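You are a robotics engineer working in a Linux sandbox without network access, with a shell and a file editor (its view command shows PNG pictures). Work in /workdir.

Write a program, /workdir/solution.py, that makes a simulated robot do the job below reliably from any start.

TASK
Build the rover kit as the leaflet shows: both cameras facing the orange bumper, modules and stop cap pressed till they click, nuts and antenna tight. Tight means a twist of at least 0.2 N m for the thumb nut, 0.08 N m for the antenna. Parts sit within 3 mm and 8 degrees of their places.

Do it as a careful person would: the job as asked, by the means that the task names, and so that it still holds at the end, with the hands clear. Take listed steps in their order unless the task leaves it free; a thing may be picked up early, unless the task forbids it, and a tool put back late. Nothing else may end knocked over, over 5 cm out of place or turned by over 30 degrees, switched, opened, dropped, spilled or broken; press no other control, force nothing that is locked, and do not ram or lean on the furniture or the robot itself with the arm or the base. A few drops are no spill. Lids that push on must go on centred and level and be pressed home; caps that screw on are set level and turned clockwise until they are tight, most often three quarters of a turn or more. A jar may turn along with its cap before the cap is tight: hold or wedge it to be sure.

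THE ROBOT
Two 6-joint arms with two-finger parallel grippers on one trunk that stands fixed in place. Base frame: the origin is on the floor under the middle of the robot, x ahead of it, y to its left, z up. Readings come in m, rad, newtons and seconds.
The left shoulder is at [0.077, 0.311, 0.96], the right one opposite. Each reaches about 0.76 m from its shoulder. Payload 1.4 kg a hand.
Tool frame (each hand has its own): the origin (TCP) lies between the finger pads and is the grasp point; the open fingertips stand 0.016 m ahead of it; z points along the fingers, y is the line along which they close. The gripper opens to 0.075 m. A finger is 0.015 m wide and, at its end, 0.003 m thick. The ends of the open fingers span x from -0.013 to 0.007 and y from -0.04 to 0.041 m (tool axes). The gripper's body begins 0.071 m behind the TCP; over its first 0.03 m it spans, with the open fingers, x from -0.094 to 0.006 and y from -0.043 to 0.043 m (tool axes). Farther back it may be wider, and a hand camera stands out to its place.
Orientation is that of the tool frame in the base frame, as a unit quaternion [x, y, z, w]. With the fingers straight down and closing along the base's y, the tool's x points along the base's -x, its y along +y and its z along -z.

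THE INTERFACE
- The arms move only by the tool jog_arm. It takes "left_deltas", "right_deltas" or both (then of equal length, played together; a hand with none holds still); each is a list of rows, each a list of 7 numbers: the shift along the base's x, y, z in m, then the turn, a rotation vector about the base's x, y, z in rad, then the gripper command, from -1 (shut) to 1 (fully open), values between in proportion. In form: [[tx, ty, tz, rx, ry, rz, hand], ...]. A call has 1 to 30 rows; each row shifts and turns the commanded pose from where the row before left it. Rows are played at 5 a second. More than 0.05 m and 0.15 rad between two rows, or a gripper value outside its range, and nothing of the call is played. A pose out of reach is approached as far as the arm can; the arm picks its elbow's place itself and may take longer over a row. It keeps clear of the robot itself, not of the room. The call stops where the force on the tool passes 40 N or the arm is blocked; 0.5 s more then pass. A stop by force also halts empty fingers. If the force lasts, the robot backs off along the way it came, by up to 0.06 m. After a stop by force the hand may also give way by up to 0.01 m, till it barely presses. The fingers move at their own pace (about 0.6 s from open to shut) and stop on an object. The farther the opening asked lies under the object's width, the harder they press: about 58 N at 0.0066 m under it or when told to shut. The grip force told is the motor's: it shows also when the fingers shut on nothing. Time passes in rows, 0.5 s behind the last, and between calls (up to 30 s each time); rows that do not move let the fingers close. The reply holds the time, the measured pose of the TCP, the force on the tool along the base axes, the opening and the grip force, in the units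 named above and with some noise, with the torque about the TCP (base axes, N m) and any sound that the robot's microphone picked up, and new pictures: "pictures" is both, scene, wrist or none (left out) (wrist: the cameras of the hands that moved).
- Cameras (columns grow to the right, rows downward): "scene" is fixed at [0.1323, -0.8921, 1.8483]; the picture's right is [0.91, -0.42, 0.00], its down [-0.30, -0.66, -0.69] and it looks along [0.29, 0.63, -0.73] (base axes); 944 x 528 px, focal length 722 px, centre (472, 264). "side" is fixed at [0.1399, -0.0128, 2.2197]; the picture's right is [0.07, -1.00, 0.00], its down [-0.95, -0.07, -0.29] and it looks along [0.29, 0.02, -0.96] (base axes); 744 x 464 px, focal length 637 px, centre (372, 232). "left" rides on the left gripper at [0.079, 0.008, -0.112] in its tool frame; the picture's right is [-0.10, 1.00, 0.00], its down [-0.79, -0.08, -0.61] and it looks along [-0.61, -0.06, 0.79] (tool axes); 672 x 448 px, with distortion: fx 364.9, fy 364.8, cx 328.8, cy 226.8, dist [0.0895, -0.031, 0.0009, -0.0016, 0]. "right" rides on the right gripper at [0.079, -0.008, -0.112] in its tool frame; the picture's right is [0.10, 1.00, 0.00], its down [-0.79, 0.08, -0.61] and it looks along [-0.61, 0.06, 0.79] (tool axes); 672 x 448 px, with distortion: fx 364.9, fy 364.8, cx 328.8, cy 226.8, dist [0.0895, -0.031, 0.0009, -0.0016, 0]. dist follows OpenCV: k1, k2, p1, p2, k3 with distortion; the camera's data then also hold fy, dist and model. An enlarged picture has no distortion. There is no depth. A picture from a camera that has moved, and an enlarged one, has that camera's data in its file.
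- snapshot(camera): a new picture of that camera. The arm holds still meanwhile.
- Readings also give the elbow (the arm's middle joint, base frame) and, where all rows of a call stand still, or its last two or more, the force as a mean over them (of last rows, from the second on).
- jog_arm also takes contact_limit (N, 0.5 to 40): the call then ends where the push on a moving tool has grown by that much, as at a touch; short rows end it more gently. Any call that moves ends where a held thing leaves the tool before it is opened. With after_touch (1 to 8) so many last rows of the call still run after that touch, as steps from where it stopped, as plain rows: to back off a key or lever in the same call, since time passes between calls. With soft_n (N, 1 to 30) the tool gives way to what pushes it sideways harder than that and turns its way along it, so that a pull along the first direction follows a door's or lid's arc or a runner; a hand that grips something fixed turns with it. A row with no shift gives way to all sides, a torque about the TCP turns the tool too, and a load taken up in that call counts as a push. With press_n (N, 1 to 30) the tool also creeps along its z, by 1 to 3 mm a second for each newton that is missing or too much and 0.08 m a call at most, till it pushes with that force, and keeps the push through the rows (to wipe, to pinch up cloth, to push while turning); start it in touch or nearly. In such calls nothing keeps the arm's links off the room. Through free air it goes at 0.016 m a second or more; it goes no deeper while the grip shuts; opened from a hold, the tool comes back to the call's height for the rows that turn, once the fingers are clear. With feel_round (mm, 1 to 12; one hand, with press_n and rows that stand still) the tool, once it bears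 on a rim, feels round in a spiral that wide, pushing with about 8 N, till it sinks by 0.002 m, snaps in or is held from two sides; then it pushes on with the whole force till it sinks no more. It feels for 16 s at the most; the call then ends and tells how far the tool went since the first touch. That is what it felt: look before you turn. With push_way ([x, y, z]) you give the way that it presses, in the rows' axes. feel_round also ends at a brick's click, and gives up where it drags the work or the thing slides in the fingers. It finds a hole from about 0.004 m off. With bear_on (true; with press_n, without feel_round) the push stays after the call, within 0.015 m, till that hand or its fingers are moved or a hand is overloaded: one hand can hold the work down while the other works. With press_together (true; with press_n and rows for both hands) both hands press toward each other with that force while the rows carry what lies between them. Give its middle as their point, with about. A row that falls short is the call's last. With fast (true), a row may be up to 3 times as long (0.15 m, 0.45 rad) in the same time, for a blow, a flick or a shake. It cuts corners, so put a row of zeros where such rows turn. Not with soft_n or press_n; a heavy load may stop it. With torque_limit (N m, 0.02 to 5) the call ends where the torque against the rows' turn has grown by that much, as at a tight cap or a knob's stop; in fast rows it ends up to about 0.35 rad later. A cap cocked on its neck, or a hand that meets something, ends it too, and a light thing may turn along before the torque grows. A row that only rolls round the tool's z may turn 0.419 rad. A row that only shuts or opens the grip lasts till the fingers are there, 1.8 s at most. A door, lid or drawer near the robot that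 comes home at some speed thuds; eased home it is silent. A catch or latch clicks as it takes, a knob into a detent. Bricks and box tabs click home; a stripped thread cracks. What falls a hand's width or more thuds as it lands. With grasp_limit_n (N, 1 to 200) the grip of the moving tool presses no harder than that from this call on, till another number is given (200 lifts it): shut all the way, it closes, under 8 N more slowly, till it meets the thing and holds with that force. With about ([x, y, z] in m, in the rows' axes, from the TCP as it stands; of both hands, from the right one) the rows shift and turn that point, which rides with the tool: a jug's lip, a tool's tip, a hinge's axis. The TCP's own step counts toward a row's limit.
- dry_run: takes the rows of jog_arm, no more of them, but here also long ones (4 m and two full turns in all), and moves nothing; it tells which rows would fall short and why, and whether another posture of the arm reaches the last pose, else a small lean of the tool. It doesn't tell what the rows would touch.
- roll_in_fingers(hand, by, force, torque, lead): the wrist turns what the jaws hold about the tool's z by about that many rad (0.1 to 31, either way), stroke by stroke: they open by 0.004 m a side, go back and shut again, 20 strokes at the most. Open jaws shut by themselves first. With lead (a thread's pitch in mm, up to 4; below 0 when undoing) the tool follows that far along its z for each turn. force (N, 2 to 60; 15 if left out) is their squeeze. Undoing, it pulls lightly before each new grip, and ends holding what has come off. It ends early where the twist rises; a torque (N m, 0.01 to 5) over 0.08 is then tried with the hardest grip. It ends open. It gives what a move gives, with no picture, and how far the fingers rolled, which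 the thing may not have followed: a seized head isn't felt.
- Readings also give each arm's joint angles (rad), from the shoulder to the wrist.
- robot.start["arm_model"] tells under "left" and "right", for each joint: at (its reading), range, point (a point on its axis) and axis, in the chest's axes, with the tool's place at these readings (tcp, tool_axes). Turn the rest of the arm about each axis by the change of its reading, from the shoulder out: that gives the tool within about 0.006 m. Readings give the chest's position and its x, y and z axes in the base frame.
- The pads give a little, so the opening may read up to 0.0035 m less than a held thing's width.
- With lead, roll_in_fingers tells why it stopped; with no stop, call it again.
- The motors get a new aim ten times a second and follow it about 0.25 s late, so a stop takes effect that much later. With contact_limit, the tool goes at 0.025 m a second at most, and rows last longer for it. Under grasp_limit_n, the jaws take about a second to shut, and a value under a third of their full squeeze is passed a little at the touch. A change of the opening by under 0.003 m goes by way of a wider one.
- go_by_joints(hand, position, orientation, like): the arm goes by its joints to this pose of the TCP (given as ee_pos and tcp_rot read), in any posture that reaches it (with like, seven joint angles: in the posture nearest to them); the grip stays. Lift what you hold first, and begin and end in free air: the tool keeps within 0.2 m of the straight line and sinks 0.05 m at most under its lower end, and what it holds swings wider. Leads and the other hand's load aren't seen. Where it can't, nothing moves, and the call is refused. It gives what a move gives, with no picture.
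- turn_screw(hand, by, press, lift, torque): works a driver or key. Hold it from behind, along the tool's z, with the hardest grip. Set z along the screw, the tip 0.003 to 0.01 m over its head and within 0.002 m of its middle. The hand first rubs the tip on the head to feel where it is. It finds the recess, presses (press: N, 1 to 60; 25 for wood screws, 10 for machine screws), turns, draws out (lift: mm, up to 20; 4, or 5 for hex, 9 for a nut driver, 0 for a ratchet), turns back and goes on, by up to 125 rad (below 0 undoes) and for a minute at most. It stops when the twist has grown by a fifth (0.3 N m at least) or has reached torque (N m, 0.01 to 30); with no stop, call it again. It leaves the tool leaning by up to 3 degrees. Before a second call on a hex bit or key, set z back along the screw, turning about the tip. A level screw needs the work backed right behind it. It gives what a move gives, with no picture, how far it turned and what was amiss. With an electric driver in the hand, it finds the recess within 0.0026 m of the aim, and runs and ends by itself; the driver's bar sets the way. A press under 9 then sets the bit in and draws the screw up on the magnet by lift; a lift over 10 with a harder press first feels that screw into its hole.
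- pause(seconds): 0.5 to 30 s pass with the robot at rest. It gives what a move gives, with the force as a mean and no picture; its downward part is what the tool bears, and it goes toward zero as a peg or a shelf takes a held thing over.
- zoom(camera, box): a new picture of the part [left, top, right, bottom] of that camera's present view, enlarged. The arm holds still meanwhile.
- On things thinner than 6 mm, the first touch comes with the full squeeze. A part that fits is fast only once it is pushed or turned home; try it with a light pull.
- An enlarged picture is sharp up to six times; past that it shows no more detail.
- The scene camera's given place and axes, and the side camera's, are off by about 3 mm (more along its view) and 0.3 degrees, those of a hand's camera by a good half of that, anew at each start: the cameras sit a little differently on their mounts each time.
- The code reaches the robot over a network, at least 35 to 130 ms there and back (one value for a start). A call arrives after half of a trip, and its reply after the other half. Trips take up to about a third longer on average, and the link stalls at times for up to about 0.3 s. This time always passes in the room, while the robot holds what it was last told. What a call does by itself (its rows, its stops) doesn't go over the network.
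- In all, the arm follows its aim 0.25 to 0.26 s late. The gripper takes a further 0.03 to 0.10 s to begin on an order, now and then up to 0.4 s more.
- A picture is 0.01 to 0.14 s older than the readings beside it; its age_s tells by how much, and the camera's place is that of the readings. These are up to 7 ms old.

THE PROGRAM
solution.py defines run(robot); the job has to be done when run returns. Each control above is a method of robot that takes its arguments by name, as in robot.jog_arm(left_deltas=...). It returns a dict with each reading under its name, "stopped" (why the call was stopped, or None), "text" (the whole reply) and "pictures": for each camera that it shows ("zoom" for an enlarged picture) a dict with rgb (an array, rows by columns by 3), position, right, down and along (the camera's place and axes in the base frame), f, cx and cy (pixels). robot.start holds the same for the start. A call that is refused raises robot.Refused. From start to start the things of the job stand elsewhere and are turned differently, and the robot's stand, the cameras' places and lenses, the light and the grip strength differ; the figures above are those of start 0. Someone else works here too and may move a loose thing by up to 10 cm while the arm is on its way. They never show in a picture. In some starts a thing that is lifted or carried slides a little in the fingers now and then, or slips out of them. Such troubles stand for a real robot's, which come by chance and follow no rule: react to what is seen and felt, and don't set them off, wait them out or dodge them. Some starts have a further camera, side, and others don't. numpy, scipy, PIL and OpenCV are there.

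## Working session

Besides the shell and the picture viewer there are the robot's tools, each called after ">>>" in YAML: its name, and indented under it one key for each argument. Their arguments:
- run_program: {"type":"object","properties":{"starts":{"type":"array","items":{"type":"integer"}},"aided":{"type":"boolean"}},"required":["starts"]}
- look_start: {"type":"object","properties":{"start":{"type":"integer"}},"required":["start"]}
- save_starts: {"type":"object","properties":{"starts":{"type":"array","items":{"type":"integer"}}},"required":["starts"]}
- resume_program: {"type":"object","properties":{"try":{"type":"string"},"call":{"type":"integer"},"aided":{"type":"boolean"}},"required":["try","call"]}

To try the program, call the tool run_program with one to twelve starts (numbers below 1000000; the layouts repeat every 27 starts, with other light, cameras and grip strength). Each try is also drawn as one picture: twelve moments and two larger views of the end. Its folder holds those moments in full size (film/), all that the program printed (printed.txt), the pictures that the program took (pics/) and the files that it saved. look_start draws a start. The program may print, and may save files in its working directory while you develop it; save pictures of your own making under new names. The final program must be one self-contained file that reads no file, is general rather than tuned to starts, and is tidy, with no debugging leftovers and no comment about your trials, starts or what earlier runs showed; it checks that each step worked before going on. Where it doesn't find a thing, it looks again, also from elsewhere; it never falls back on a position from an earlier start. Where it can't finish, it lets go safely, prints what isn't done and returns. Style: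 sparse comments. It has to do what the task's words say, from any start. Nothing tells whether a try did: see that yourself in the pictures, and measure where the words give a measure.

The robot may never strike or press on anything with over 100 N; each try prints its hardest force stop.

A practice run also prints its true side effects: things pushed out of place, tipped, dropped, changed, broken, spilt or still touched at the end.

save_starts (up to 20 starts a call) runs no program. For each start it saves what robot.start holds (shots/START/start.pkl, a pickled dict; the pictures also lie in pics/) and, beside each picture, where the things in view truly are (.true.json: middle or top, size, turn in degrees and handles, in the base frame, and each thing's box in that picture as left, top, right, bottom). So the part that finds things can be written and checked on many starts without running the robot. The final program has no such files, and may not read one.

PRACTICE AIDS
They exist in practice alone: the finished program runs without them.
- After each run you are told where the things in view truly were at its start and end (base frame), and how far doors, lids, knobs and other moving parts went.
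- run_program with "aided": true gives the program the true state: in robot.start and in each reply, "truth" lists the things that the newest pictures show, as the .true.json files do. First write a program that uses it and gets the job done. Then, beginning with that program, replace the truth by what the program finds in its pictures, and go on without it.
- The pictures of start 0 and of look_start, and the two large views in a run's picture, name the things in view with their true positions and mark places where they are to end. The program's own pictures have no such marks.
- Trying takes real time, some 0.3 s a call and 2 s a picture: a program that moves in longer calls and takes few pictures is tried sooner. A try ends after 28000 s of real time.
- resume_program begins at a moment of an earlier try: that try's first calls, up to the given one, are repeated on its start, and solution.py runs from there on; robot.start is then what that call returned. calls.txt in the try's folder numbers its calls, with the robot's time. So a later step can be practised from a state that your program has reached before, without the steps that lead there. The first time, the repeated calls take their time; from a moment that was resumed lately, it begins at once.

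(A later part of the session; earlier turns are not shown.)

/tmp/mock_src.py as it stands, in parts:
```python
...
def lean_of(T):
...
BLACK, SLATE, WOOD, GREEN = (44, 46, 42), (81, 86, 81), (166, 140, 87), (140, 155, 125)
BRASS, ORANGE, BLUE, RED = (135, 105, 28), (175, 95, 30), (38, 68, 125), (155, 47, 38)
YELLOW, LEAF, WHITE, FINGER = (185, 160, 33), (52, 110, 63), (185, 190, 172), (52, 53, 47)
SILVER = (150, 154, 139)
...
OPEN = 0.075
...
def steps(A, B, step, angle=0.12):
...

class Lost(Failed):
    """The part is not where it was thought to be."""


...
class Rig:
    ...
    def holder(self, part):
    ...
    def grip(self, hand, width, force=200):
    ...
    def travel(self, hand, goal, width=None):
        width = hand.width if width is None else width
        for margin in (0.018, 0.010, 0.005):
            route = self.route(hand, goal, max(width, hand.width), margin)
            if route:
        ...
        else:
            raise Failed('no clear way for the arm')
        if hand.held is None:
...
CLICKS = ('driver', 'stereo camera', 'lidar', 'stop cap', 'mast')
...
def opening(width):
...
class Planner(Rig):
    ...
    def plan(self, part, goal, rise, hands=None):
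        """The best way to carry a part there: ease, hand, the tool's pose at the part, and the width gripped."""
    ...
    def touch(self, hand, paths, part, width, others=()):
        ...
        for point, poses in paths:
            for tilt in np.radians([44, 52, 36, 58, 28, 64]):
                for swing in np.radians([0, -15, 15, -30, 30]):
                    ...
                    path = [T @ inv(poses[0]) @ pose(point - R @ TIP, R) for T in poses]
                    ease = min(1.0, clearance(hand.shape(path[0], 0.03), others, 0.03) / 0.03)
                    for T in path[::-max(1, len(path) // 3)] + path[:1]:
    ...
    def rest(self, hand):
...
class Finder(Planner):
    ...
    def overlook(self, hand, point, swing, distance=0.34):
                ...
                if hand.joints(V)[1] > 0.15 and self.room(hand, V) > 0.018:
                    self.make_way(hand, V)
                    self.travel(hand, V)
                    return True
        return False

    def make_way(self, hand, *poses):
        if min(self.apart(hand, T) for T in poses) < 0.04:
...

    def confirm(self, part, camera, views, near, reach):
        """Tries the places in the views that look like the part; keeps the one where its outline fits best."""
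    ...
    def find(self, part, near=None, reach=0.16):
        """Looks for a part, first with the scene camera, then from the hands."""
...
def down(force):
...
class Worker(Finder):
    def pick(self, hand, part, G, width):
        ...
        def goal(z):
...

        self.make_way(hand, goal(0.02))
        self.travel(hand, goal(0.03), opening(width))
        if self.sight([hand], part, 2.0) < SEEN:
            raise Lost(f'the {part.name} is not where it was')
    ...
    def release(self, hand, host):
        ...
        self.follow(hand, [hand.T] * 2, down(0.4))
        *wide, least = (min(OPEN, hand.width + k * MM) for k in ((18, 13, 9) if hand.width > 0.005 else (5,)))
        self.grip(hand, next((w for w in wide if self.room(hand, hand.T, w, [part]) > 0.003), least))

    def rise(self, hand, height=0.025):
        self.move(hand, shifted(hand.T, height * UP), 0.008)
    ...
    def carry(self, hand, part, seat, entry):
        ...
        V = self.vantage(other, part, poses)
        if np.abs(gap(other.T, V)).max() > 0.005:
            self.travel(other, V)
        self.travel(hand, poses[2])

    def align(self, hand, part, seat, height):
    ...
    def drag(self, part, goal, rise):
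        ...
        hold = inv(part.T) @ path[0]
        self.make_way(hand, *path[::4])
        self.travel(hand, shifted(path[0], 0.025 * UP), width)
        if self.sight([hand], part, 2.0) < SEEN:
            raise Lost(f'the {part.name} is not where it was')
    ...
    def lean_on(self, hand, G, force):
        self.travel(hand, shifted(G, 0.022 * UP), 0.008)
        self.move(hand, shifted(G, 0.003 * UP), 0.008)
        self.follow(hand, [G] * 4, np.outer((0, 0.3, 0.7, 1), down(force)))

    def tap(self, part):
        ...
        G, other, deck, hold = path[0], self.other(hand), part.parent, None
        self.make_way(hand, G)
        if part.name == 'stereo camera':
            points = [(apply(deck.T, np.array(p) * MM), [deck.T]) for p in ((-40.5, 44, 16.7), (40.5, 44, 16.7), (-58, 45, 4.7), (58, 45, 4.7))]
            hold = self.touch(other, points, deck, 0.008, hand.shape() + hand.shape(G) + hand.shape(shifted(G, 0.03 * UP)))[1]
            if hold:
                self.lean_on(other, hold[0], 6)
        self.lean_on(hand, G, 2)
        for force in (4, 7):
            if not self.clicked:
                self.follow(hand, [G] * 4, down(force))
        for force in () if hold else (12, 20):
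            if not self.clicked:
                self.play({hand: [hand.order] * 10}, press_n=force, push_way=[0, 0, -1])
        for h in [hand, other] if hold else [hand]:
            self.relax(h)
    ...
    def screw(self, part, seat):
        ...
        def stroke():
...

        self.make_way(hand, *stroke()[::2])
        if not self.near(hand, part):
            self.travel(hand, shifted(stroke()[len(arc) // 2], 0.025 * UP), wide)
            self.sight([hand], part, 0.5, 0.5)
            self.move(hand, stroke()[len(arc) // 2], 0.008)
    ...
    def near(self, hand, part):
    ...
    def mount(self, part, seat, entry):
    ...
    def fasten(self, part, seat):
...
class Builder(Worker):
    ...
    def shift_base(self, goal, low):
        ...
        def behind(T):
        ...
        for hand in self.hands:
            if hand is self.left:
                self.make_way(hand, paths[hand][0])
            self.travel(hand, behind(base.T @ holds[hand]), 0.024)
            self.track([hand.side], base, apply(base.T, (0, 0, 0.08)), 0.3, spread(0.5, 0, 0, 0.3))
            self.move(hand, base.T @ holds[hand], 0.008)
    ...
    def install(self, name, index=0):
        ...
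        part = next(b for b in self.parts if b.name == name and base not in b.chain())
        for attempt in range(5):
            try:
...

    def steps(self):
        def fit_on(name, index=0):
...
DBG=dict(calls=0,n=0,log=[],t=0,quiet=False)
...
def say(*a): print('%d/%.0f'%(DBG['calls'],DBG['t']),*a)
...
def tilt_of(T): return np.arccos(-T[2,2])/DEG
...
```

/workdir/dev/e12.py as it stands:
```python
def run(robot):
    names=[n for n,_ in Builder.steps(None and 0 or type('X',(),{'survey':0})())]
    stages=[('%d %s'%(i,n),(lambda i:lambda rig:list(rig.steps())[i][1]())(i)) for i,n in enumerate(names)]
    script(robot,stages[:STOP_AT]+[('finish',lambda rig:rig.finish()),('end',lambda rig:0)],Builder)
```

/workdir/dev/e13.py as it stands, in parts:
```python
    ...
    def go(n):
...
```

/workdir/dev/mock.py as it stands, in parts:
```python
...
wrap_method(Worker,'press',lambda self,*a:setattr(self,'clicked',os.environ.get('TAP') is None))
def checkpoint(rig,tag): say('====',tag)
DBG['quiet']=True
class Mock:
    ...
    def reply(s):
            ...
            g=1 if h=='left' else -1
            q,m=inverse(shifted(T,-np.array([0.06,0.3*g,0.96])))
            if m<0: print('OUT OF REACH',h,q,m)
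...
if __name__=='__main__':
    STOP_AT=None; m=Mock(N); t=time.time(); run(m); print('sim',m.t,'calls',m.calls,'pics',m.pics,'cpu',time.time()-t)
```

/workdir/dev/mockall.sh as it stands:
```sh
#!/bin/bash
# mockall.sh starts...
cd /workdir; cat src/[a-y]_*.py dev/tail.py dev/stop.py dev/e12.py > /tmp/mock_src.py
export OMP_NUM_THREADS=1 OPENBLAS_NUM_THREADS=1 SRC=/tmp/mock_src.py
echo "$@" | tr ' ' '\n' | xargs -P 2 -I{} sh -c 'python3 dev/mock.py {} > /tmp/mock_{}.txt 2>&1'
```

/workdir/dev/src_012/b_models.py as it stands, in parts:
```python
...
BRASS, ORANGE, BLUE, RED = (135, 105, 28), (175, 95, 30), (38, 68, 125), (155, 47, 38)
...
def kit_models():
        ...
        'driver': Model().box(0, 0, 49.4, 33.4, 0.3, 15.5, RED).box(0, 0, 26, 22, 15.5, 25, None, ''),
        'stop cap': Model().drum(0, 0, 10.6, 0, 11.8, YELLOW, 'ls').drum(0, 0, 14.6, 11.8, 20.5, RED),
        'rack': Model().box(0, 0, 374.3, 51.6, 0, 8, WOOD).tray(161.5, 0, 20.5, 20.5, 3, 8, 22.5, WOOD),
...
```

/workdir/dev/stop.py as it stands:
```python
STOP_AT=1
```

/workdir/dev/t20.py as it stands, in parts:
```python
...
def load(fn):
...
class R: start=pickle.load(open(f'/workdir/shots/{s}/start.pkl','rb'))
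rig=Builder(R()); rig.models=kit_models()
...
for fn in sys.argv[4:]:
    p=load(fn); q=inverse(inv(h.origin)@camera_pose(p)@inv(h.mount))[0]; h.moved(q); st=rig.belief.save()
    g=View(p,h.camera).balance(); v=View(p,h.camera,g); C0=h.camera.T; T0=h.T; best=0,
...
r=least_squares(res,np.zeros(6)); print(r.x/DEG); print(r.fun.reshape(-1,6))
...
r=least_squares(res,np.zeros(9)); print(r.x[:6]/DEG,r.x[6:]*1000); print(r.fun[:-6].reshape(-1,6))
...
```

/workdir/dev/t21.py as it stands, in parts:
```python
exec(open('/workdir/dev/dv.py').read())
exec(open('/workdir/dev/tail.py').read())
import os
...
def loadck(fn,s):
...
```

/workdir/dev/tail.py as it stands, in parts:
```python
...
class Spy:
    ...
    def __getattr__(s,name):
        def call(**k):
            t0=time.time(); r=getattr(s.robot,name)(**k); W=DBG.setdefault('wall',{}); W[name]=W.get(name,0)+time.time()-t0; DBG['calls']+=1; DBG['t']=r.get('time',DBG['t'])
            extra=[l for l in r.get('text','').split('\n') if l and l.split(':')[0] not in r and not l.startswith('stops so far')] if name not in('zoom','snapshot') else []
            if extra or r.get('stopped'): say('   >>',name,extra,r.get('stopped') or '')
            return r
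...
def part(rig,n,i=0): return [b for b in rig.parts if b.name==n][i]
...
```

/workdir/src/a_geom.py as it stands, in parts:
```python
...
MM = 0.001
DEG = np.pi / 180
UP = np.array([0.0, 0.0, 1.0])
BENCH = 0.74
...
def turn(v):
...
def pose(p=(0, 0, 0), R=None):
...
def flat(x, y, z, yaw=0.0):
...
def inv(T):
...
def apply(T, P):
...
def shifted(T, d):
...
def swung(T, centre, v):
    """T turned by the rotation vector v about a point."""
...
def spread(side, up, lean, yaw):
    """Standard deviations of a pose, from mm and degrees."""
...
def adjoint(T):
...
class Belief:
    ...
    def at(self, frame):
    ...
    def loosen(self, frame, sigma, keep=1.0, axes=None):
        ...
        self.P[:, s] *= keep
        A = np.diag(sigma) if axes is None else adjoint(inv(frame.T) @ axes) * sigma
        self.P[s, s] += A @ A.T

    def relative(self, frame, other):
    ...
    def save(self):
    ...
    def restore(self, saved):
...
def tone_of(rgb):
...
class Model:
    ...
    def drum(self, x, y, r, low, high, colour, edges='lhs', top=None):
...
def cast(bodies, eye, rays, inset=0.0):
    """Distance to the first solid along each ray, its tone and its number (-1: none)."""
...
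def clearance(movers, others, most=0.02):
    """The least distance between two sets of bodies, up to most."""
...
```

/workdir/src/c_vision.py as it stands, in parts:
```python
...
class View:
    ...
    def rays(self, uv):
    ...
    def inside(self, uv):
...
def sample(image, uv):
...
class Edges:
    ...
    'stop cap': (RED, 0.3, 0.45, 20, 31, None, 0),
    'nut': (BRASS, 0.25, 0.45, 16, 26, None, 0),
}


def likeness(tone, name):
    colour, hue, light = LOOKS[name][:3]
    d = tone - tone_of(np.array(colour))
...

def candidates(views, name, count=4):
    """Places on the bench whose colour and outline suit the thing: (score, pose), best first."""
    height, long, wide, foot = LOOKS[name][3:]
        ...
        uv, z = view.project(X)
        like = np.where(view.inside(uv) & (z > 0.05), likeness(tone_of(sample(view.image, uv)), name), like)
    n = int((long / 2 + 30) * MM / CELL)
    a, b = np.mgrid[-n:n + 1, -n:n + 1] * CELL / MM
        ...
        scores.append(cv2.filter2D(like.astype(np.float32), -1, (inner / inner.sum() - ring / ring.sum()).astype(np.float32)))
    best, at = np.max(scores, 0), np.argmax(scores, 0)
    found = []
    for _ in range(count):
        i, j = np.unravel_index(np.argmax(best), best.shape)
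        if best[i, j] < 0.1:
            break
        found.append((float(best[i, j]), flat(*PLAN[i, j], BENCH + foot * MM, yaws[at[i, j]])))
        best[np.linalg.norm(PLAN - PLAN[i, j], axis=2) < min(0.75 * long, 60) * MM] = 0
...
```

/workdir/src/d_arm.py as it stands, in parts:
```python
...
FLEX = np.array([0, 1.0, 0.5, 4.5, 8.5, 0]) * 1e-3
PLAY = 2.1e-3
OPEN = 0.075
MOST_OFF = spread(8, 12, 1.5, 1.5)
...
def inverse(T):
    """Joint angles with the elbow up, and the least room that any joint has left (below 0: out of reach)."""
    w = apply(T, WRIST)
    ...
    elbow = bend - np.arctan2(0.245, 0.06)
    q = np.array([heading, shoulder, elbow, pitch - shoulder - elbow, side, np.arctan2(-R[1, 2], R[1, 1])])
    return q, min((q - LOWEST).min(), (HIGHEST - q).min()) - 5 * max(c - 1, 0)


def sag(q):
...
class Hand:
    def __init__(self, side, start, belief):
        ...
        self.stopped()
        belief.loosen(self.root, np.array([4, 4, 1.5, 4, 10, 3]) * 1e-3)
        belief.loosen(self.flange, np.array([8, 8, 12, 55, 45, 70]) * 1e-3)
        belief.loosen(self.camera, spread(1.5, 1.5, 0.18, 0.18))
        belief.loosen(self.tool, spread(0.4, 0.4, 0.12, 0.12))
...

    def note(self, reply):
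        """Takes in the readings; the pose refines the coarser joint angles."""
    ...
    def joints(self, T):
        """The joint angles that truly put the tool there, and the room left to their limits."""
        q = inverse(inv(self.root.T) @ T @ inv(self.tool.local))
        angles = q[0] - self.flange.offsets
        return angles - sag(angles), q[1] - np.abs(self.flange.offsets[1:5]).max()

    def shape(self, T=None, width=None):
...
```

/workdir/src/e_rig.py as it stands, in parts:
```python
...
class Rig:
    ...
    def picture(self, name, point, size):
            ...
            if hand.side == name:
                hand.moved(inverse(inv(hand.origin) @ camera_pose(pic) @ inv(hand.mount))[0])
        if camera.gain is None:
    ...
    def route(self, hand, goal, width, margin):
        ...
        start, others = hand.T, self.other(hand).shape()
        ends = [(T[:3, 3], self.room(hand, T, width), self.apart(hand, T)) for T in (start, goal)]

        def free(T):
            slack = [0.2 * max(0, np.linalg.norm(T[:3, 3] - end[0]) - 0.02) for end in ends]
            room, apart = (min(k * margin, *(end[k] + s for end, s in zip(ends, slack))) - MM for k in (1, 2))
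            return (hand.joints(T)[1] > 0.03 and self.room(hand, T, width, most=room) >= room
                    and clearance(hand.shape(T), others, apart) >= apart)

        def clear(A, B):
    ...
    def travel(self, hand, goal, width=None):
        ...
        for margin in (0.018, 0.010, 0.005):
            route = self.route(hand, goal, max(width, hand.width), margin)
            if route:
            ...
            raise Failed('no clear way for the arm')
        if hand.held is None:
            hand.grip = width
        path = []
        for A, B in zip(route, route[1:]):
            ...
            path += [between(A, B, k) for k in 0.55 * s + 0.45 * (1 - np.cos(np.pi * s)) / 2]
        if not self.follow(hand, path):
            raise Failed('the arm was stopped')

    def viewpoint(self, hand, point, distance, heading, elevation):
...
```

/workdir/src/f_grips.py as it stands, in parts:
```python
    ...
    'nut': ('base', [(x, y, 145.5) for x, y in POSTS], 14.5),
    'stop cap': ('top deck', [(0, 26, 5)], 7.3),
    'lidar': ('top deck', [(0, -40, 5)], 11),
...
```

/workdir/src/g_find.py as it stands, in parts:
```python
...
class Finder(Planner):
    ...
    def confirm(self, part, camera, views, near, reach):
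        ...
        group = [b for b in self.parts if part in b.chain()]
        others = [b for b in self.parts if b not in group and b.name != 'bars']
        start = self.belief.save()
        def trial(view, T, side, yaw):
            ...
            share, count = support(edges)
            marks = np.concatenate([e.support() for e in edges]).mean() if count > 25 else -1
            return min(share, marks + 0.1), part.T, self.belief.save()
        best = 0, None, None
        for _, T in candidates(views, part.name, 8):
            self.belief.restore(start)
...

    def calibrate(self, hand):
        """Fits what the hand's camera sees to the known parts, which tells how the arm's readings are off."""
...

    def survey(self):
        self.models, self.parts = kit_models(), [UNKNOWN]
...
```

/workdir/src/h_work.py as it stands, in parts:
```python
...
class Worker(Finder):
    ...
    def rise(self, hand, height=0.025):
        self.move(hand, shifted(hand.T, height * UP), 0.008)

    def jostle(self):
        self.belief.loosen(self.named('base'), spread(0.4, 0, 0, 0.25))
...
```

```bash
cd /workdir; python3 - <<'E'
import re
def sub(fn,old,new,n=1):
    s=open('src/'+fn).read(); assert s.count(old)>=1,(fn,old); open('src/'+fn,'w').write(s.replace(old,new))
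sub('a_geom.py','''        A = np.diag(sigma) if axes is None else adjoint(inv(frame.T) @ axes) * sigma
        self.P[s, s] += A @ A.T
''','''        self.widen([frame], np.diag(sigma) if axes is None else adjoint(inv(frame.T) @ axes) * sigma)

    def widen(self, frames, A):
        """Adds independent errors; each column tells how one of them moves the frames."""
        s = np.r_[tuple(self.at(f) for f in frames)]
        self.P[np.ix_(s, s)] += A @ A.T
''')
sub('d_arm.py','''        belief.loosen(self.root, np.array([4, 4, 1.5, 4, 10, 3]) * 1e-3)
        belief.loosen(self.flange, np.array([8, 8, 12, 55, 45, 70]) * 1e-3)
''','''        self.mistrust(1)
''')
sub('d_arm.py','''    def note(self, reply):''','''    def mistrust(self, scale):
        """Allows for offsets in the joints. They turn the tool, but hardly shift it in the usual posture."""
        A = np.diag(OFFSETS * (1, 1, 1, scale, scale, scale ** 0.5))
        self.belief.widen([self.root, self.flange], np.vstack([-jacobian(USUAL)[:3] @ A, np.zeros((3, 6)), A]))
        self.belief.loosen(self.root, spread(2.5 * scale, 2 * scale, 0.5, 0.2), axes=self.origin @ pose(forward(USUAL)[0][:3, 3]))

    def note(self, reply):''')
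sub('d_arm.py',"PLAY = 2.1e-3\n","OFFSETS = np.array([8, 8, 10, 32, 28, 65]) * 1e-3\nUSUAL = np.array([0, 0.75, -0.3, 1.12, 0, 0])\nPLAY = 2.1e-3\n")
sub('d_arm.py','''"""Joint angles with the elbow up, and the least room that any joint has left (below 0: out of reach)."""''','''"""Joint angles with the elbow up; it is straight for a pose out of reach."""''')
sub('d_arm.py','''    q = np.array([heading, shoulder, elbow, pitch - shoulder - elbow, side, np.arctan2(-R[1, 2], R[1, 1])])
    return q, min((q - LOWEST).min(), (HIGHEST - q).min()) - 5 * max(c - 1, 0)
''','''    return np.array([heading, shoulder, elbow, pitch - shoulder - elbow, side, np.arctan2(-R[1, 2], R[1, 1])])
''')
sub('d_arm.py','''        q = inverse(inv(self.root.T) @ T @ inv(self.tool.local))
        angles = q[0] - self.flange.offsets
        return angles - sag(angles), q[1] - np.abs(self.flange.offsets[1:5]).max()
''','''        true = inverse(inv(self.root.T) @ T @ inv(self.tool.local))
        q = true - self.flange.offsets
        q = q - sag(q)
        return q, min((q - LOWEST).min(), (HIGHEST - q).min(), true[2] - LOWEST[2]) - 0.02
''')
sub('e_rig.py',"inv(hand.mount))[0])","inv(hand.mount)))")
sub('e_rig.py','''        ends = [(T[:3, 3], self.room(hand, T, width), self.apart(hand, T)) for T in (start, goal)]

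        def free(T):
            slack = [0.2 * max(0, np.linalg.norm(T[:3, 3] - end[0]) - 0.02) for end in ends]
            room, apart = (min(k * margin, *(end[k] + s for end, s in zip(ends, slack))) - MM for k in (1, 2))
            return (hand.joints(T)[1] > 0.03 and self.room(hand, T, width, most=room) >= room
                    and clearance(hand.shape(T), others, apart) >= apart)
''','''        ends = [(T[:3, 3], self.room(hand, T, w), self.apart(hand, T)) for T, w in ((start, hand.width), (goal, width))]
        least = min(0.03, hand.joints(start)[1] - 0.005)

        def free(T):
            far = [np.linalg.norm(T[:3, 3] - end[0]) for end in ends]
            room, apart = (min(k * margin, *(end[k] + 0.2 * max(0, d - 0.02) for end, d in zip(ends, far))) - MM for k in (1, 2))
            wide = max(width, hand.width) if min(far) > 0.05 else hand.width if far[0] < far[1] else width
            return (hand.joints(T)[1] > least and self.room(hand, T, wide, most=room) >= room
                    and clearance(hand.shape(T), others, apart) >= apart)
''')
sub('e_rig.py','''            route = self.route(hand, goal, max(width, hand.width), margin)''','''            route = self.route(hand, goal, width, margin)''')
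sub('e_rig.py','''        if hand.held is None:
            hand.grip = width
        path = []''','''        path = []''')
sub('e_rig.py','''        if not self.follow(hand, path):
            raise Failed('the arm was stopped')
''','''        orders = hand.orders(path)
        if abs(width - hand.width) > 0.002:
            old, half, new = ([(0.012 - self.room(hand, T, w, most=0.012)) ** 2 for T in path] for w in np.linspace(hand.width, width, 3))
            k = min(range(1, len(path) + 1), key=lambda k: sum(old[:k]) + sum(half[max(0, k - 2):k]) + sum(new[max(0, k - 2):]))
            orders.insert(k, width)
        if not self.play({hand: orders}):
            raise Failed('the arm was stopped')
        hand.learn()
''')
sub('b_models.py',".drum(0, 0, 14.6, 11.8, 20.5, RED),",".drum(0, 0, 14.6, 11.8, 20.5, RED, 'ls')\n        .drum(0, 0, 14.6, 20.5, 22, RED, '', 10).drum(0, 0, 10, 22, 23, RED, '', 2),")
sub('f_grips.py',"'stop cap': ('top deck', [(0, 26, 5)], 7.3),","'stop cap': ('top deck', [(0, 26, 6)], 6.3),")
sub('h_work.py','''        self.move(hand, shifted(hand.T, height * UP), 0.008)

    def jostle''','''        """Lifts the hand, and tilts it up where the arm would not reach otherwise."""
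        T = shifted(hand.T, height * UP)
        ways = [swung(T, apply(T, TIP), a * DEG * turn(heading_of(T) * UP)[:, 1]) for a in (0, -3, 3, -6, 6, -10)]
        self.move(hand, max(ways, key=lambda T: min(0.1, hand.joints(T)[1])), 0.008)

    def jostle''')
sub('c_vision.py','''def candidates(views, name, count=4):
    """Places on the bench whose colour and outline suit the thing: (score, pose), best first."""''','''def candidates(views, name, known, count=8):
    """Poses on the bench where colour and outline suit the thing and no known part shows, best first."""''')
sub('c_vision.py','''        like = np.where(view.inside(uv) & (z > 0.05), likeness(tone_of(sample(view.image, uv)), name), like)
''','''        seen = view.inside(uv) & (z > 0.05)
        like[seen] = likeness(tone_of(sample(view.image, uv)), name)[seen]
        seen &= like > 0.03
        like[seen] *= cast(known, view.frame.T[:3, 3], view.rays(uv[seen]), -MM)[2] < 0
''')
sub('c_vision.py','''    best, at = np.max(scores, 0), np.argmax(scores, 0)
''','''    best, at = np.max(scores, 0) * np.where((PLAN[..., 0] < 0.81) & (PLAN[..., 1] > -0.43), 1, 0.6), np.argmax(scores, 0)
''')
sub('c_vision.py',"        if best[i, j] < 0.1:","        if best[i, j] < 0.06:")
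sub('c_vision.py',"found.append((float(best[i, j]), flat(*PLAN[i, j], BENCH + foot * MM, yaws[at[i, j]])))","found.append(flat(*PLAN[i, j], BENCH + foot * MM, yaws[at[i, j]]))")
sub('g_find.py',"for _, T in candidates(views, part.name, 8):","for T in candidates(views, part.name, [b for b in self.scene() if b not in group and b is not UNKNOWN]):")
sub('g_find.py',"others = [b for b in self.parts if b not in group and b.name != 'bars']","others = [b for b in self.parts if b not in group and b.name not in ('bars', 'unknown')]")
sub('g_find.py',"if count > 25 else -1","if count > 25 and clearance([part], others) > -0.002 else -1")
s=open('src/g_find.py').read()
a=s.index("    def calibrate(self"); b=s.index("    def survey(self")
s=s[:a]+'''    def recognize(self, hand, point):
        """Fits what the hand's camera sees to the known parts, which tells how the arm's readings are off."""
        views, start = [self.picture(hand.side, point, 1.0)], self.belief.save()
        best = SEEN, start
        for scale in (0, 2, 3):
            self.belief.restore(start)
            if scale:
                hand.mistrust(scale)
            share = support(fit(self.belief, views, self.parts, self.scene(), 1500 + 2000 * scale))[0]
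            if share > best[0] + 0.02 * (best[1] is not start):
                best = share, self.belief.save()
            if best[0] > GOOD:
                break
        self.belief.restore(best[1])
        return best[1] is not start

    def calibrate(self, hand):
        point = np.array([0.56, 0.28 * hand.sign, BENCH])
        if not any(self.overlook(hand, point, swing) and self.recognize(hand, point) for swing in (0, 20, -15)):
            raise Failed('the parts are not to be made out from the hand')
        point = apply(self.named('base').T, 0.05 * UP)
        any(self.overlook(hand, point, swing) and self.recognize(hand, point) for swing in (40, 10, 25))

'''+s[b:]
open('src/g_find.py','w').write(s)
s=open('dev/tail.py').read()
s=s.replace("extra=[l for l in r.get('text','').split('\\n') if l and l.split(':')[0] not in r and not l.startswith('stops so far')] if name not in('zoom','snapshot') else []","extra=[l for l in r.get('text','').split('\\n') if l.startswith('heard') or (name!='zoom' and l and l.split(':')[0] not in r and not l.startswith('stops so far'))]")
open('dev/tail.py','w').write(s)
for f in ('dev/mock.py','dev/t18.py','dev/t20.py'):
    s=open(f).read()
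    s=s.replace("q,m=inverse(shifted(T,-np.array([0.06,0.3*g,0.96])))","q=inverse(shifted(T,-np.array([0.06,0.3*g,0.96]))); m=min((q-LOWEST).min(),(HIGHEST-q).min())").replace("inv(h.mount))[0]","inv(h.mount))")
    open(f,'w').write(s)
E
cat > dev/t23.py <<'E'
exec(open('/workdir/dev/t18.py').read().split("h=getattr")[0])
h=getattr(rig,side)
for fn in sys.argv[4:]:
    p=load(fn)
    class Z:
        def zoom(s,**k): return dict(pictures={'zoom':p},text='')
    rig.robot=Z(); t=time.time(); r=rig.recognize(h,np.array([.5,0,.7])); v=rig.picture(side,np.array([.5,0,.7]),1); e=[Edges(v,b,rig.scene()) for b in rig.parts]; e=[x for x in e if len(x)>5]; [x.measure(3) for x in e]
    print(fn,r,support(e),h.flange.offsets/DEG,gap(h.origin,h.root.T)*1000,time.time()-t)
E
export OMP_NUM_THREADS=1; python3 dev/t23.py 018 5 right 034_zoom 037_zoom 039_zoom;python3 dev/t23.py 018 5 right 037_zoom 034_zoom;  python3 dev/t23.py 018 5 left 029_zoom 032_zoom
```

```text
034_zoom True (np.float64(0.652811875542006), 993) [ 0.0839  0.4949  0.7493  7.5411  1.2282 -1.0727] [37.8936 -7.1965  5.0502  4.3026 10.3033  0.2624] 0.9584755897521973
037_zoom True (np.float64(0.7486098578426478), 1160) [ 0.1246 -0.0694  0.9893  8.7612  2.828  -1.04  ] [ 46.0177 -11.8816  -3.7457 -22.7283  -0.5707   0.4369] 0.7420427799224854
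039_zoom True (np.float64(0.768221251113007), 1078) [ 0.3771 -0.0016  0.8637  9.4938  3.0885 -0.6686] [ 41.1687 -14.1714  -8.7657 -27.2645  -0.0369   1.2392] 2.3682217597961426
037_zoom False (np.float64(0.14111714631967284), 979) [0. 0. 0. 0. 0. 0.] [0. 0. 0. 0. 0. 0.] 5.432905912399292
034_zoom True (np.float64(0.6679738206977947), 983) [ 0.0821  0.489   0.7685  7.653   1.3898 -1.0521] [38.6344 -7.76    4.4274  4.4303 10.1895  0.2559] 1.4654488563537598
029_zoom True (np.float64(0.7607319519161628), 985) [-0.0159  0.1949  0.0808  0.7822  0.3972  2.657 ] [ 5.3182 -5.0617  5.0596  1.0972  4.092  -0.0522] 1.1588399410247803
032_zoom True (np.float64(0.714173389166422), 968) [0.2797 0.4362 0.2312 0.2191 0.269  3.0759] [ 5.5818 -7.7271  8.3018  4.4672  6.9119  0.9264] 0.7217550277709961
```

```bash
cd /workdir; python3 - <<'E'
s=open('src/g_find.py').read()
s=s.replace('''            if best[0] > GOOD:
                break
        self.belief.restore(best[1])
        return best[1] is not start''','''            if best[0] > 0.7:
                break
        self.belief.restore(best[1])
        return best[1] is not start''')
open('src/g_find.py','w').write(s)
s=open('dev/mock.py').read()
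s=s.replace("def checkpoint(rig,tag): say('====',tag)\n","""_ck=checkpoint
def checkpoint(rig,tag):
    say('====',tag)
    if int(tag.split()[0])>=15 if tag[0].isdigit() else 0:
        os.makedirs(f'/tmp/mock/{N}',exist_ok=True); os.chdir(f'/tmp/mock/{N}'); _ck(rig,tag); os.rename('ck_%04d.pkl'%DBG['calls'],tag.split()[0]+'.pkl'); pickle.dump((rig.robot.robot.T,rig.robot.robot.w),open(tag.split()[0]+'.rob','wb'))
""")
s=s.replace("STOP_AT=None; m=Mock(N);","""STOP_AT=None; m=Mock(N)
    if SKIP: CK=base64.b85encode(open(f'/tmp/mock/{N}/{SKIP}.pkl','rb').read()).decode(); m.T,m.w=pickle.load(open(f'/tmp/mock/{N}/{SKIP}.rob','rb'))
   """)
open('dev/mock.py','w').write(s)
E
time dev/mockall.sh 2 10; for s in 2 10; do grep -v "grip w" /tmp/mock_$s.txt | grep -v checkpoint | tail -n 22 | cut -c1-150; done
```

```text
480/501     route right 0.005 None 5.1s
no clear way for the arm
480/501     route right 0.018 None 5.2s
480/501     route right 0.01 None 5.0s
480/501     route right 0.005 None 4.8s
no clear way for the arm
480/501     route right 0.018 None 5.3s
480/501     route right 0.01 None 5.3s
480/501     route right 0.005 None 5.2s
no clear way for the arm
480/501     route right 0.018 None 4.7s
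480/501     route right 0.01 None 5.5s
480/501     route right 0.005 None 5.1s
no clear way for the arm
480/501     route right 0.018 None 5.3s
480/501     route right 0.01 None 5.2s
480/501     route right 0.005 None 5.2s
no clear way for the arm
480/501 FAILED the mast could not be fitted
480/501 wall {'jog_arm': 0, 'zoom': 0} cpu 207
                                                                                                                                                      
sim 500.6999999999997 calls 299 pics 181 cpu 209.14185047149658
496/523     route right 0.005 None 10.2s
no clear way for the arm
496/523     route right 0.018 None 10.0s
496/523     route right 0.01 None 9.9s
496/523     route right 0.005 None 10.1s
no clear way for the arm
496/523     route right 0.018 None 9.7s
496/523     route right 0.01 None 8.8s
496/523     route right 0.005 None 8.8s
no clear way for the arm
496/523     route right 0.018 None 8.8s
496/523     route right 0.01 None 8.8s
496/523     route right 0.005 None 8.4s
no clear way for the arm
496/523     route right 0.018 None 8.7s
496/523     route right 0.01 None 9.0s
496/523     route right 0.005 None 8.8s
no clear way for the arm
496/523 FAILED the mast could not be fitted
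496/523 wall {'jog_arm': 1, 'zoom': 0} cpu 285
                                                                                                                                                      
sim 523.2999999999998 calls 311 pics 185 cpu 289.4916503429413
real	4m50.650s
user	8m8.307s
sys	0m4.253s
```

```bash
cd /workdir; sed -n '/==== 21 mast/,$p' /tmp/mock_2.txt | head -12 | cut -c1-150; cat > dev/t24.py <<'E'
exec(open('/workdir/dev/t21.py').read().split("if __name__")[0])
s=int(sys.argv[1]); rig,st=loadck(f'/tmp/mock/{s}/21.pkl',s)
seat,entry=rig.seat('mast',0); part=rig.named('mast')
ease,hand,G,w=rig.plan(part,seat.T,entry+0.008); print(ease,hand.side,G[:3,3]*1000,heading_of(G)/DEG,tilt_of(G),hand.joints(G)[0]/DEG)
print('left now',rig.left.T[:3,3]*1000,'right',rig.right.T[:3,3]*1000,heading_of(rig.right.T)/DEG,tilt_of(rig.right.T),rig.right.joints(rig.right.T))
print('apart',rig.apart(hand,G),rig.room(rig.right,rig.right.T),rig.apart(rig.right,rig.right.T),rig.apart(rig.right,rig.rest(rig.right)))
E
python3 dev/t24.py 2
```

```text
473/489 ==== 21 mast
473/489 ==== checkpoint 21 mast
473/489 PLAN mast 1.00 left tilt 44 head -83 0.2s
474/493     route left 0.018 4 4.0s
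479/499     l grip w 14.0 0
480/501     route right 0.018 None 5.2s
480/501     route right 0.01 None 4.9s
480/501     route right 0.005 None 5.1s
no clear way for the arm
480/501     route right 0.018 None 5.2s
480/501     route right 0.01 None 5.0s
480/501     route right 0.005 None 4.8s
1.0 left [ 488.7 -127.3  812.4] -83.37922391768504 44.00000000000001 [-39.4  62.4 -35.7  28.1 -28.9  34.8]
left now [660.6  33.1 937.7] right [ 591.5 -191.1  987.9] 73.49818411595524 51.99519088444392 (array([ 0. ,  1. , -1.1,  1.3,  0.9, -1.1]), np.float64(0.15212617281267507))
apart 0.04428174178963261 0.02 0.05 0.05
```

```bash
cd /workdir; cat > dev/ed.py <<'E'
def sub(fn,old,new):
    s=open('/workdir/src/'+fn).read(); assert s.count(old)==1,(fn,s.count(old),old); open('/workdir/src/'+fn,'w').write(s.replace(old,new))
def cut(fn,a,b,new):
    s=open('/workdir/src/'+fn).read(); i=s.index(a); j=s.index(b,i+1) if b else len(s); open('/workdir/src/'+fn,'w').write(s[:i]+new+s[j:])
E
python3 - <<'E'
exec(open('dev/ed.py').read())
sub('e_rig.py','''class Lost(Failed):''','''class NoWay(Failed):
    """The arm has no clear way to its goal."""


class Lost(Failed):''')
sub('e_rig.py','''        for margin in (0.018, 0.010, 0.005):
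            route''','''        for margin in (0.018, 0.010, 0.005) if self.apart(hand, goal) > 0.012 else ():
            route''')
sub('e_rig.py',"raise Failed('no clear way for the arm')","raise NoWay('no clear way for the arm')")
cut('g_find.py','    def make_way(self','    def confirm(self','''    def approach(self, hand, goal, width=None, later=()):
        """Travels to a pose; the other arm gives way if it is near that pose, the later ones or the way there."""
        other = self.other(hand)
        if min(self.apart(hand, T) for T in (goal, *later)) > 0.04:
            with suppress(NoWay):
                return self.travel(hand, goal, width)
        try:
            self.travel(other, self.rest(other))
        except NoWay:
            self.travel(hand, self.rest(hand))
            self.travel(other, self.rest(other))
        self.travel(hand, goal, width)

''')
sub('a_geom.py',"import re\n","import re\nfrom contextlib import suppress\n")
sub('g_find.py','''                    self.make_way(hand, V)
                    self.travel(hand, V)
''','''                    self.approach(hand, V)
''')
sub('h_work.py','''        self.make_way(hand, goal(0.02))
        self.travel(hand, goal(0.03), opening(width))
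''','''        self.approach(hand, goal(0.03), opening(width), [goal(0)])
''')
sub('h_work.py','''        if np.abs(gap(other.T, V)).max() > 0.005:
            self.travel(other, V)
        self.travel(hand, poses[2])
''','''
        def look_on():
            if np.abs(gap(other.T, V)).max() > 0.005 and self.apart(other, V) > 0.03:
                with suppress(NoWay):
                    self.travel(other, V)

        look_on()
        self.approach(hand, poses[2], later=poses)
        look_on()
''')
sub('h_work.py','''        self.make_way(hand, *path[::4])
        self.travel(hand, shifted(path[0], 0.025 * UP), width)
''','''        self.approach(hand, shifted(path[0], 0.025 * UP), width, path[::4])
''')
sub('h_work.py','''        self.make_way(hand, G)
        if part.name == 'stereo camera':''','''        self.approach(hand, shifted(G, 0.022 * UP), 0.008, [G])
        if part.name == 'stereo camera':''')
sub('h_work.py','''            if hold:
                self.lean_on(other, hold[0], 6)
        self.lean_on(hand, G, 2)
        for force in (4, 7):
            if not self.clicked:
                self.follow(hand, [G] * 4, down(force))
        for force in () if hold else (12, 20):
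            if not self.clicked:
                self.play({hand: [hand.order] * 10}, press_n=force, push_way=[0, 0, -1])
''','''            if hold:
                self.travel(other, shifted(hold[0], 0.022 * UP), 0.008)
                self.lean_on(other, hold[0], 6)
        self.lean_on(hand, G, 2)
        for force in (4, 6, 8, 10, 13):
            if self.clicked or hold and force > 8 or not self.follow(hand, [G] * 3, down(force)):
                break
''')
sub('h_work.py','''        self.travel(hand, shifted(G, 0.022 * UP), 0.008)
        self.move(hand, shifted(G, 0.003 * UP), 0.008)
''','''        self.move(hand, shifted(G, 0.003 * UP), 0.008)
''')
sub('h_work.py','''        self.make_way(hand, *stroke()[::2])
        if not self.near(hand, part):
            self.travel(hand, shifted(stroke()[len(arc) // 2], 0.025 * UP), wide)
''','''        if not self.near(hand, part) or min(self.apart(hand, G) for G in stroke()) < 0.04:
            if self.near(hand, part):
                self.rise(hand)
            self.approach(hand, shifted(stroke()[len(arc) // 2], 0.025 * UP), wide, stroke())
''')
sub('i_job.py','''            if hand is self.left:
                self.make_way(hand, paths[hand][0])
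            self.travel(hand, behind(base.T @ holds[hand]), 0.024)
''','''            go = self.approach if hand is self.left else self.travel
            go(hand, behind(base.T @ holds[hand]), 0.024)
''')
sub('f_grips.py',"for tilt in np.radians([44, 52, 36, 58, 28, 64]):","for tilt in np.radians([28, 36, 44, 52, 58, 64]):")
sub('f_grips.py',"ease = min(1.0, clearance(hand.shape(path[0], 0.03), others, 0.03) / 0.03)","ease = min(0.75, clearance(hand.shape(path[0], 0.03), others, 0.03) / 0.03)")
cut('i_job.py','        for attempt in range(5):','    def steps(self)','''        lost = False
        for attempt in range(5):
            try:
                if lost:
                    self.find(part, apply(part.T, part.model.middle) * (1, 1, 0) + BENCH * UP)
                    lost = False
                d = self.off(part, seat)
                if self.holder(part) or np.linalg.norm(d[:2]) > 0.003 or d[2] > entry - 0.002:
                    self.mount(part, seat, entry)
                self.fasten(part, seat)
                d = self.off(part, seat)
                if np.linalg.norm(d[:3]) < 0.003 and lean_of(part.T) < 5 * DEG and (self.clicked or name not in CLICKS):
                    return
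            except Failed as trouble:
                print(trouble)
                lost = lost or isinstance(trouble, Lost)
        raise Failed(f'the {name} could not be fitted')

''')
sub('c_vision.py',"    'nut': (BRASS, 0.25, 0.45, 16, 26, None, 0),\n","""    'nut': (BRASS, 0.25, 0.45, 16, 26, None, 0),
    'short spacer': (BLUE, 0.25, 0.5, 28, 20, None, 0),
    'long spacer': (SILVER, 0.06, 0.5, 42, 20, None, 0),
    'antenna': (BLACK, 0.12, 0.35, 25, 18, None, 0),
    'mast': (WHITE, 0.06, 0.25, 100, 40, 22, 0),
""")
E
grep -n "make_way" src/*.py; cat src/[a-y]_*.py dev/tail.py dev/stop.py dev/e12.py > /tmp/mock_src.py; export OMP_NUM_THREADS=1 SRC=/tmp/mock_src.py; (TAP=1 timeout 400 python3 dev/mock.py 2 19 2>&1 | grep -v -E "grip w|checkpoint" | cut -c1-150 | tail -30) & (timeout 400 python3 dev/mock.py 10 20 2>&1| grep -v -E "grip w|checkpoint" | cut -c1-150 | tail -30); wait
```

```text
424/0 ==== 19 lidar
424/0 PLAN lidar 1.00 right tilt 44 head -4 0.5s
447/20 > TAP
458/32 > TAP
469/43 > TAP
480/54 > TAP
491/65 > TAP
502/76 FAILED the lidar could not be fitted
502/76 wall {'jog_arm': 0, 'zoom': 0} cpu 12
                                                                                                                                                      
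sim 75.59999999999998 calls 64 pics 14 cpu 11.789040803909302
461/0 ==== 20 antenna
461/0 PLAN antenna 0.81 left tilt 52 head -41 0.6s
469/14     route left 0.018 4 6.0s
482/22 > SCREW
482/22 ARC left 9 8..-56 tilt 56
482/22 ARC right 5 56..24 tilt 62
491/38    >> jog_arm [] torque
493/40 ==== 21 mast
493/40 PLAN mast 0.96 left tilt 48 head -84 0.4s
515/60 ==== finish
515/60     route left 0.018 None 5.6s
515/60     route left 0.01 None 5.1s
518/73 ==== end
518/73 wall {'jog_arm': 0, 'zoom': 0} cpu 33
                                                                                                                                                      
sim 72.69999999999999 calls 37 pics 20 cpu 32.1585967540741
```

```bash
cd /workdir; python3 - <<'E'
exec(open('dev/ed.py').read())
cut('h_work.py','        *wide, least = ','    def rise(self','''        widths = [min(OPEN, hand.width + k * MM) for k in ((9, 13, 18, 25, 32) if hand.width > 0.005 else (5,))]
        self.grip(hand, max(widths, key=lambda w: min(self.room(hand, shifted(hand.T, z * UP), w, most=0.008) for z in (0, 0.015, 0.03))))

''')
E
echo "STOP_AT=None" > dev/stop.py; cat src/[a-y]_*.py dev/tail.py dev/stop.py dev/e12.py > /tmp/mock_src.py; export OMP_NUM_THREADS=1 SRC=/tmp/mock_src.py; (timeout 400 python3 dev/mock.py 2 15 2>&1 | grep -v -E "checkpoint" | cut -c1-150 | tail -50) ; dev/mk.sh stop.py e12.py
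```

```text
347/56 ==== 16 nut
347/56 PLAN nut 0.96 right tilt 48 head -4 0.1s
352/61     r grip w 26.0 0
365/72     r grip w 44.0 0
367/72 > SCREW
367/72 ARC left 6 -10..-50 tilt 50
367/72 ARC right 13 73..-23 tilt 56
375/82     r grip w 26.0 0
376/88    >> jog_arm [] torque
377/89     r grip w 40.0 0
378/90 ==== 17 nut
378/90 PLAN nut 1.00 right tilt 44 head -3 0.1s
383/96     r grip w 26.0 0
396/108     r grip w 44.0 0
398/108 > SCREW
398/108 ARC left 19 48..-96 tilt 50
398/108 ARC right 15 95..-17 tilt 62
405/119     l grip w 26.0 0
406/125    >> jog_arm [] torque
407/126     l grip w 40.0 0
408/127 ==== 18 stop cap
408/127 PLAN stop cap 0.92 right tilt 52 head 9 0.4s
413/132     r grip w 30.0 0
427/144     r grip w 43.0 0
430/145 ==== 19 lidar
430/145 PLAN lidar 1.00 right tilt 44 head -4 0.3s
435/152     r grip w 54.0 0
448/162     r grip w 67.0 0
451/163 ==== 20 antenna
451/163 PLAN antenna 0.92 left tilt 52 head -42 0.3s
457/173     l grip w 16.0 0
459/178     route left 0.018 4 4.1s
470/186     l grip w 34.0 0
472/186 > SCREW
472/186 ARC left 9 8..-56 tilt 56
472/186 ARC right 6 60..20 tilt 62
476/189     l grip w 16.0 0
477/195    >> jog_arm [] torque
478/195     l grip w 30.0 0
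479/197 ==== 21 mast
479/197 PLAN mast 1.00 left tilt 44 head -83 0.2s
485/207     l grip w 14.0 0
499/220     l grip w 39.0 0
502/221 ==== finish
502/221     route left 0.018 None 2.6s
502/221     route left 0.01 None 2.9s
505/234 ==== end
505/234 wall {'jog_arm': 0, 'zoom': 0} cpu 64
                                                                                                                                                      
sim 233.99999999999994 calls 132 pics 73 cpu 64.01015853881836
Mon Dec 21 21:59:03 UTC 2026
```

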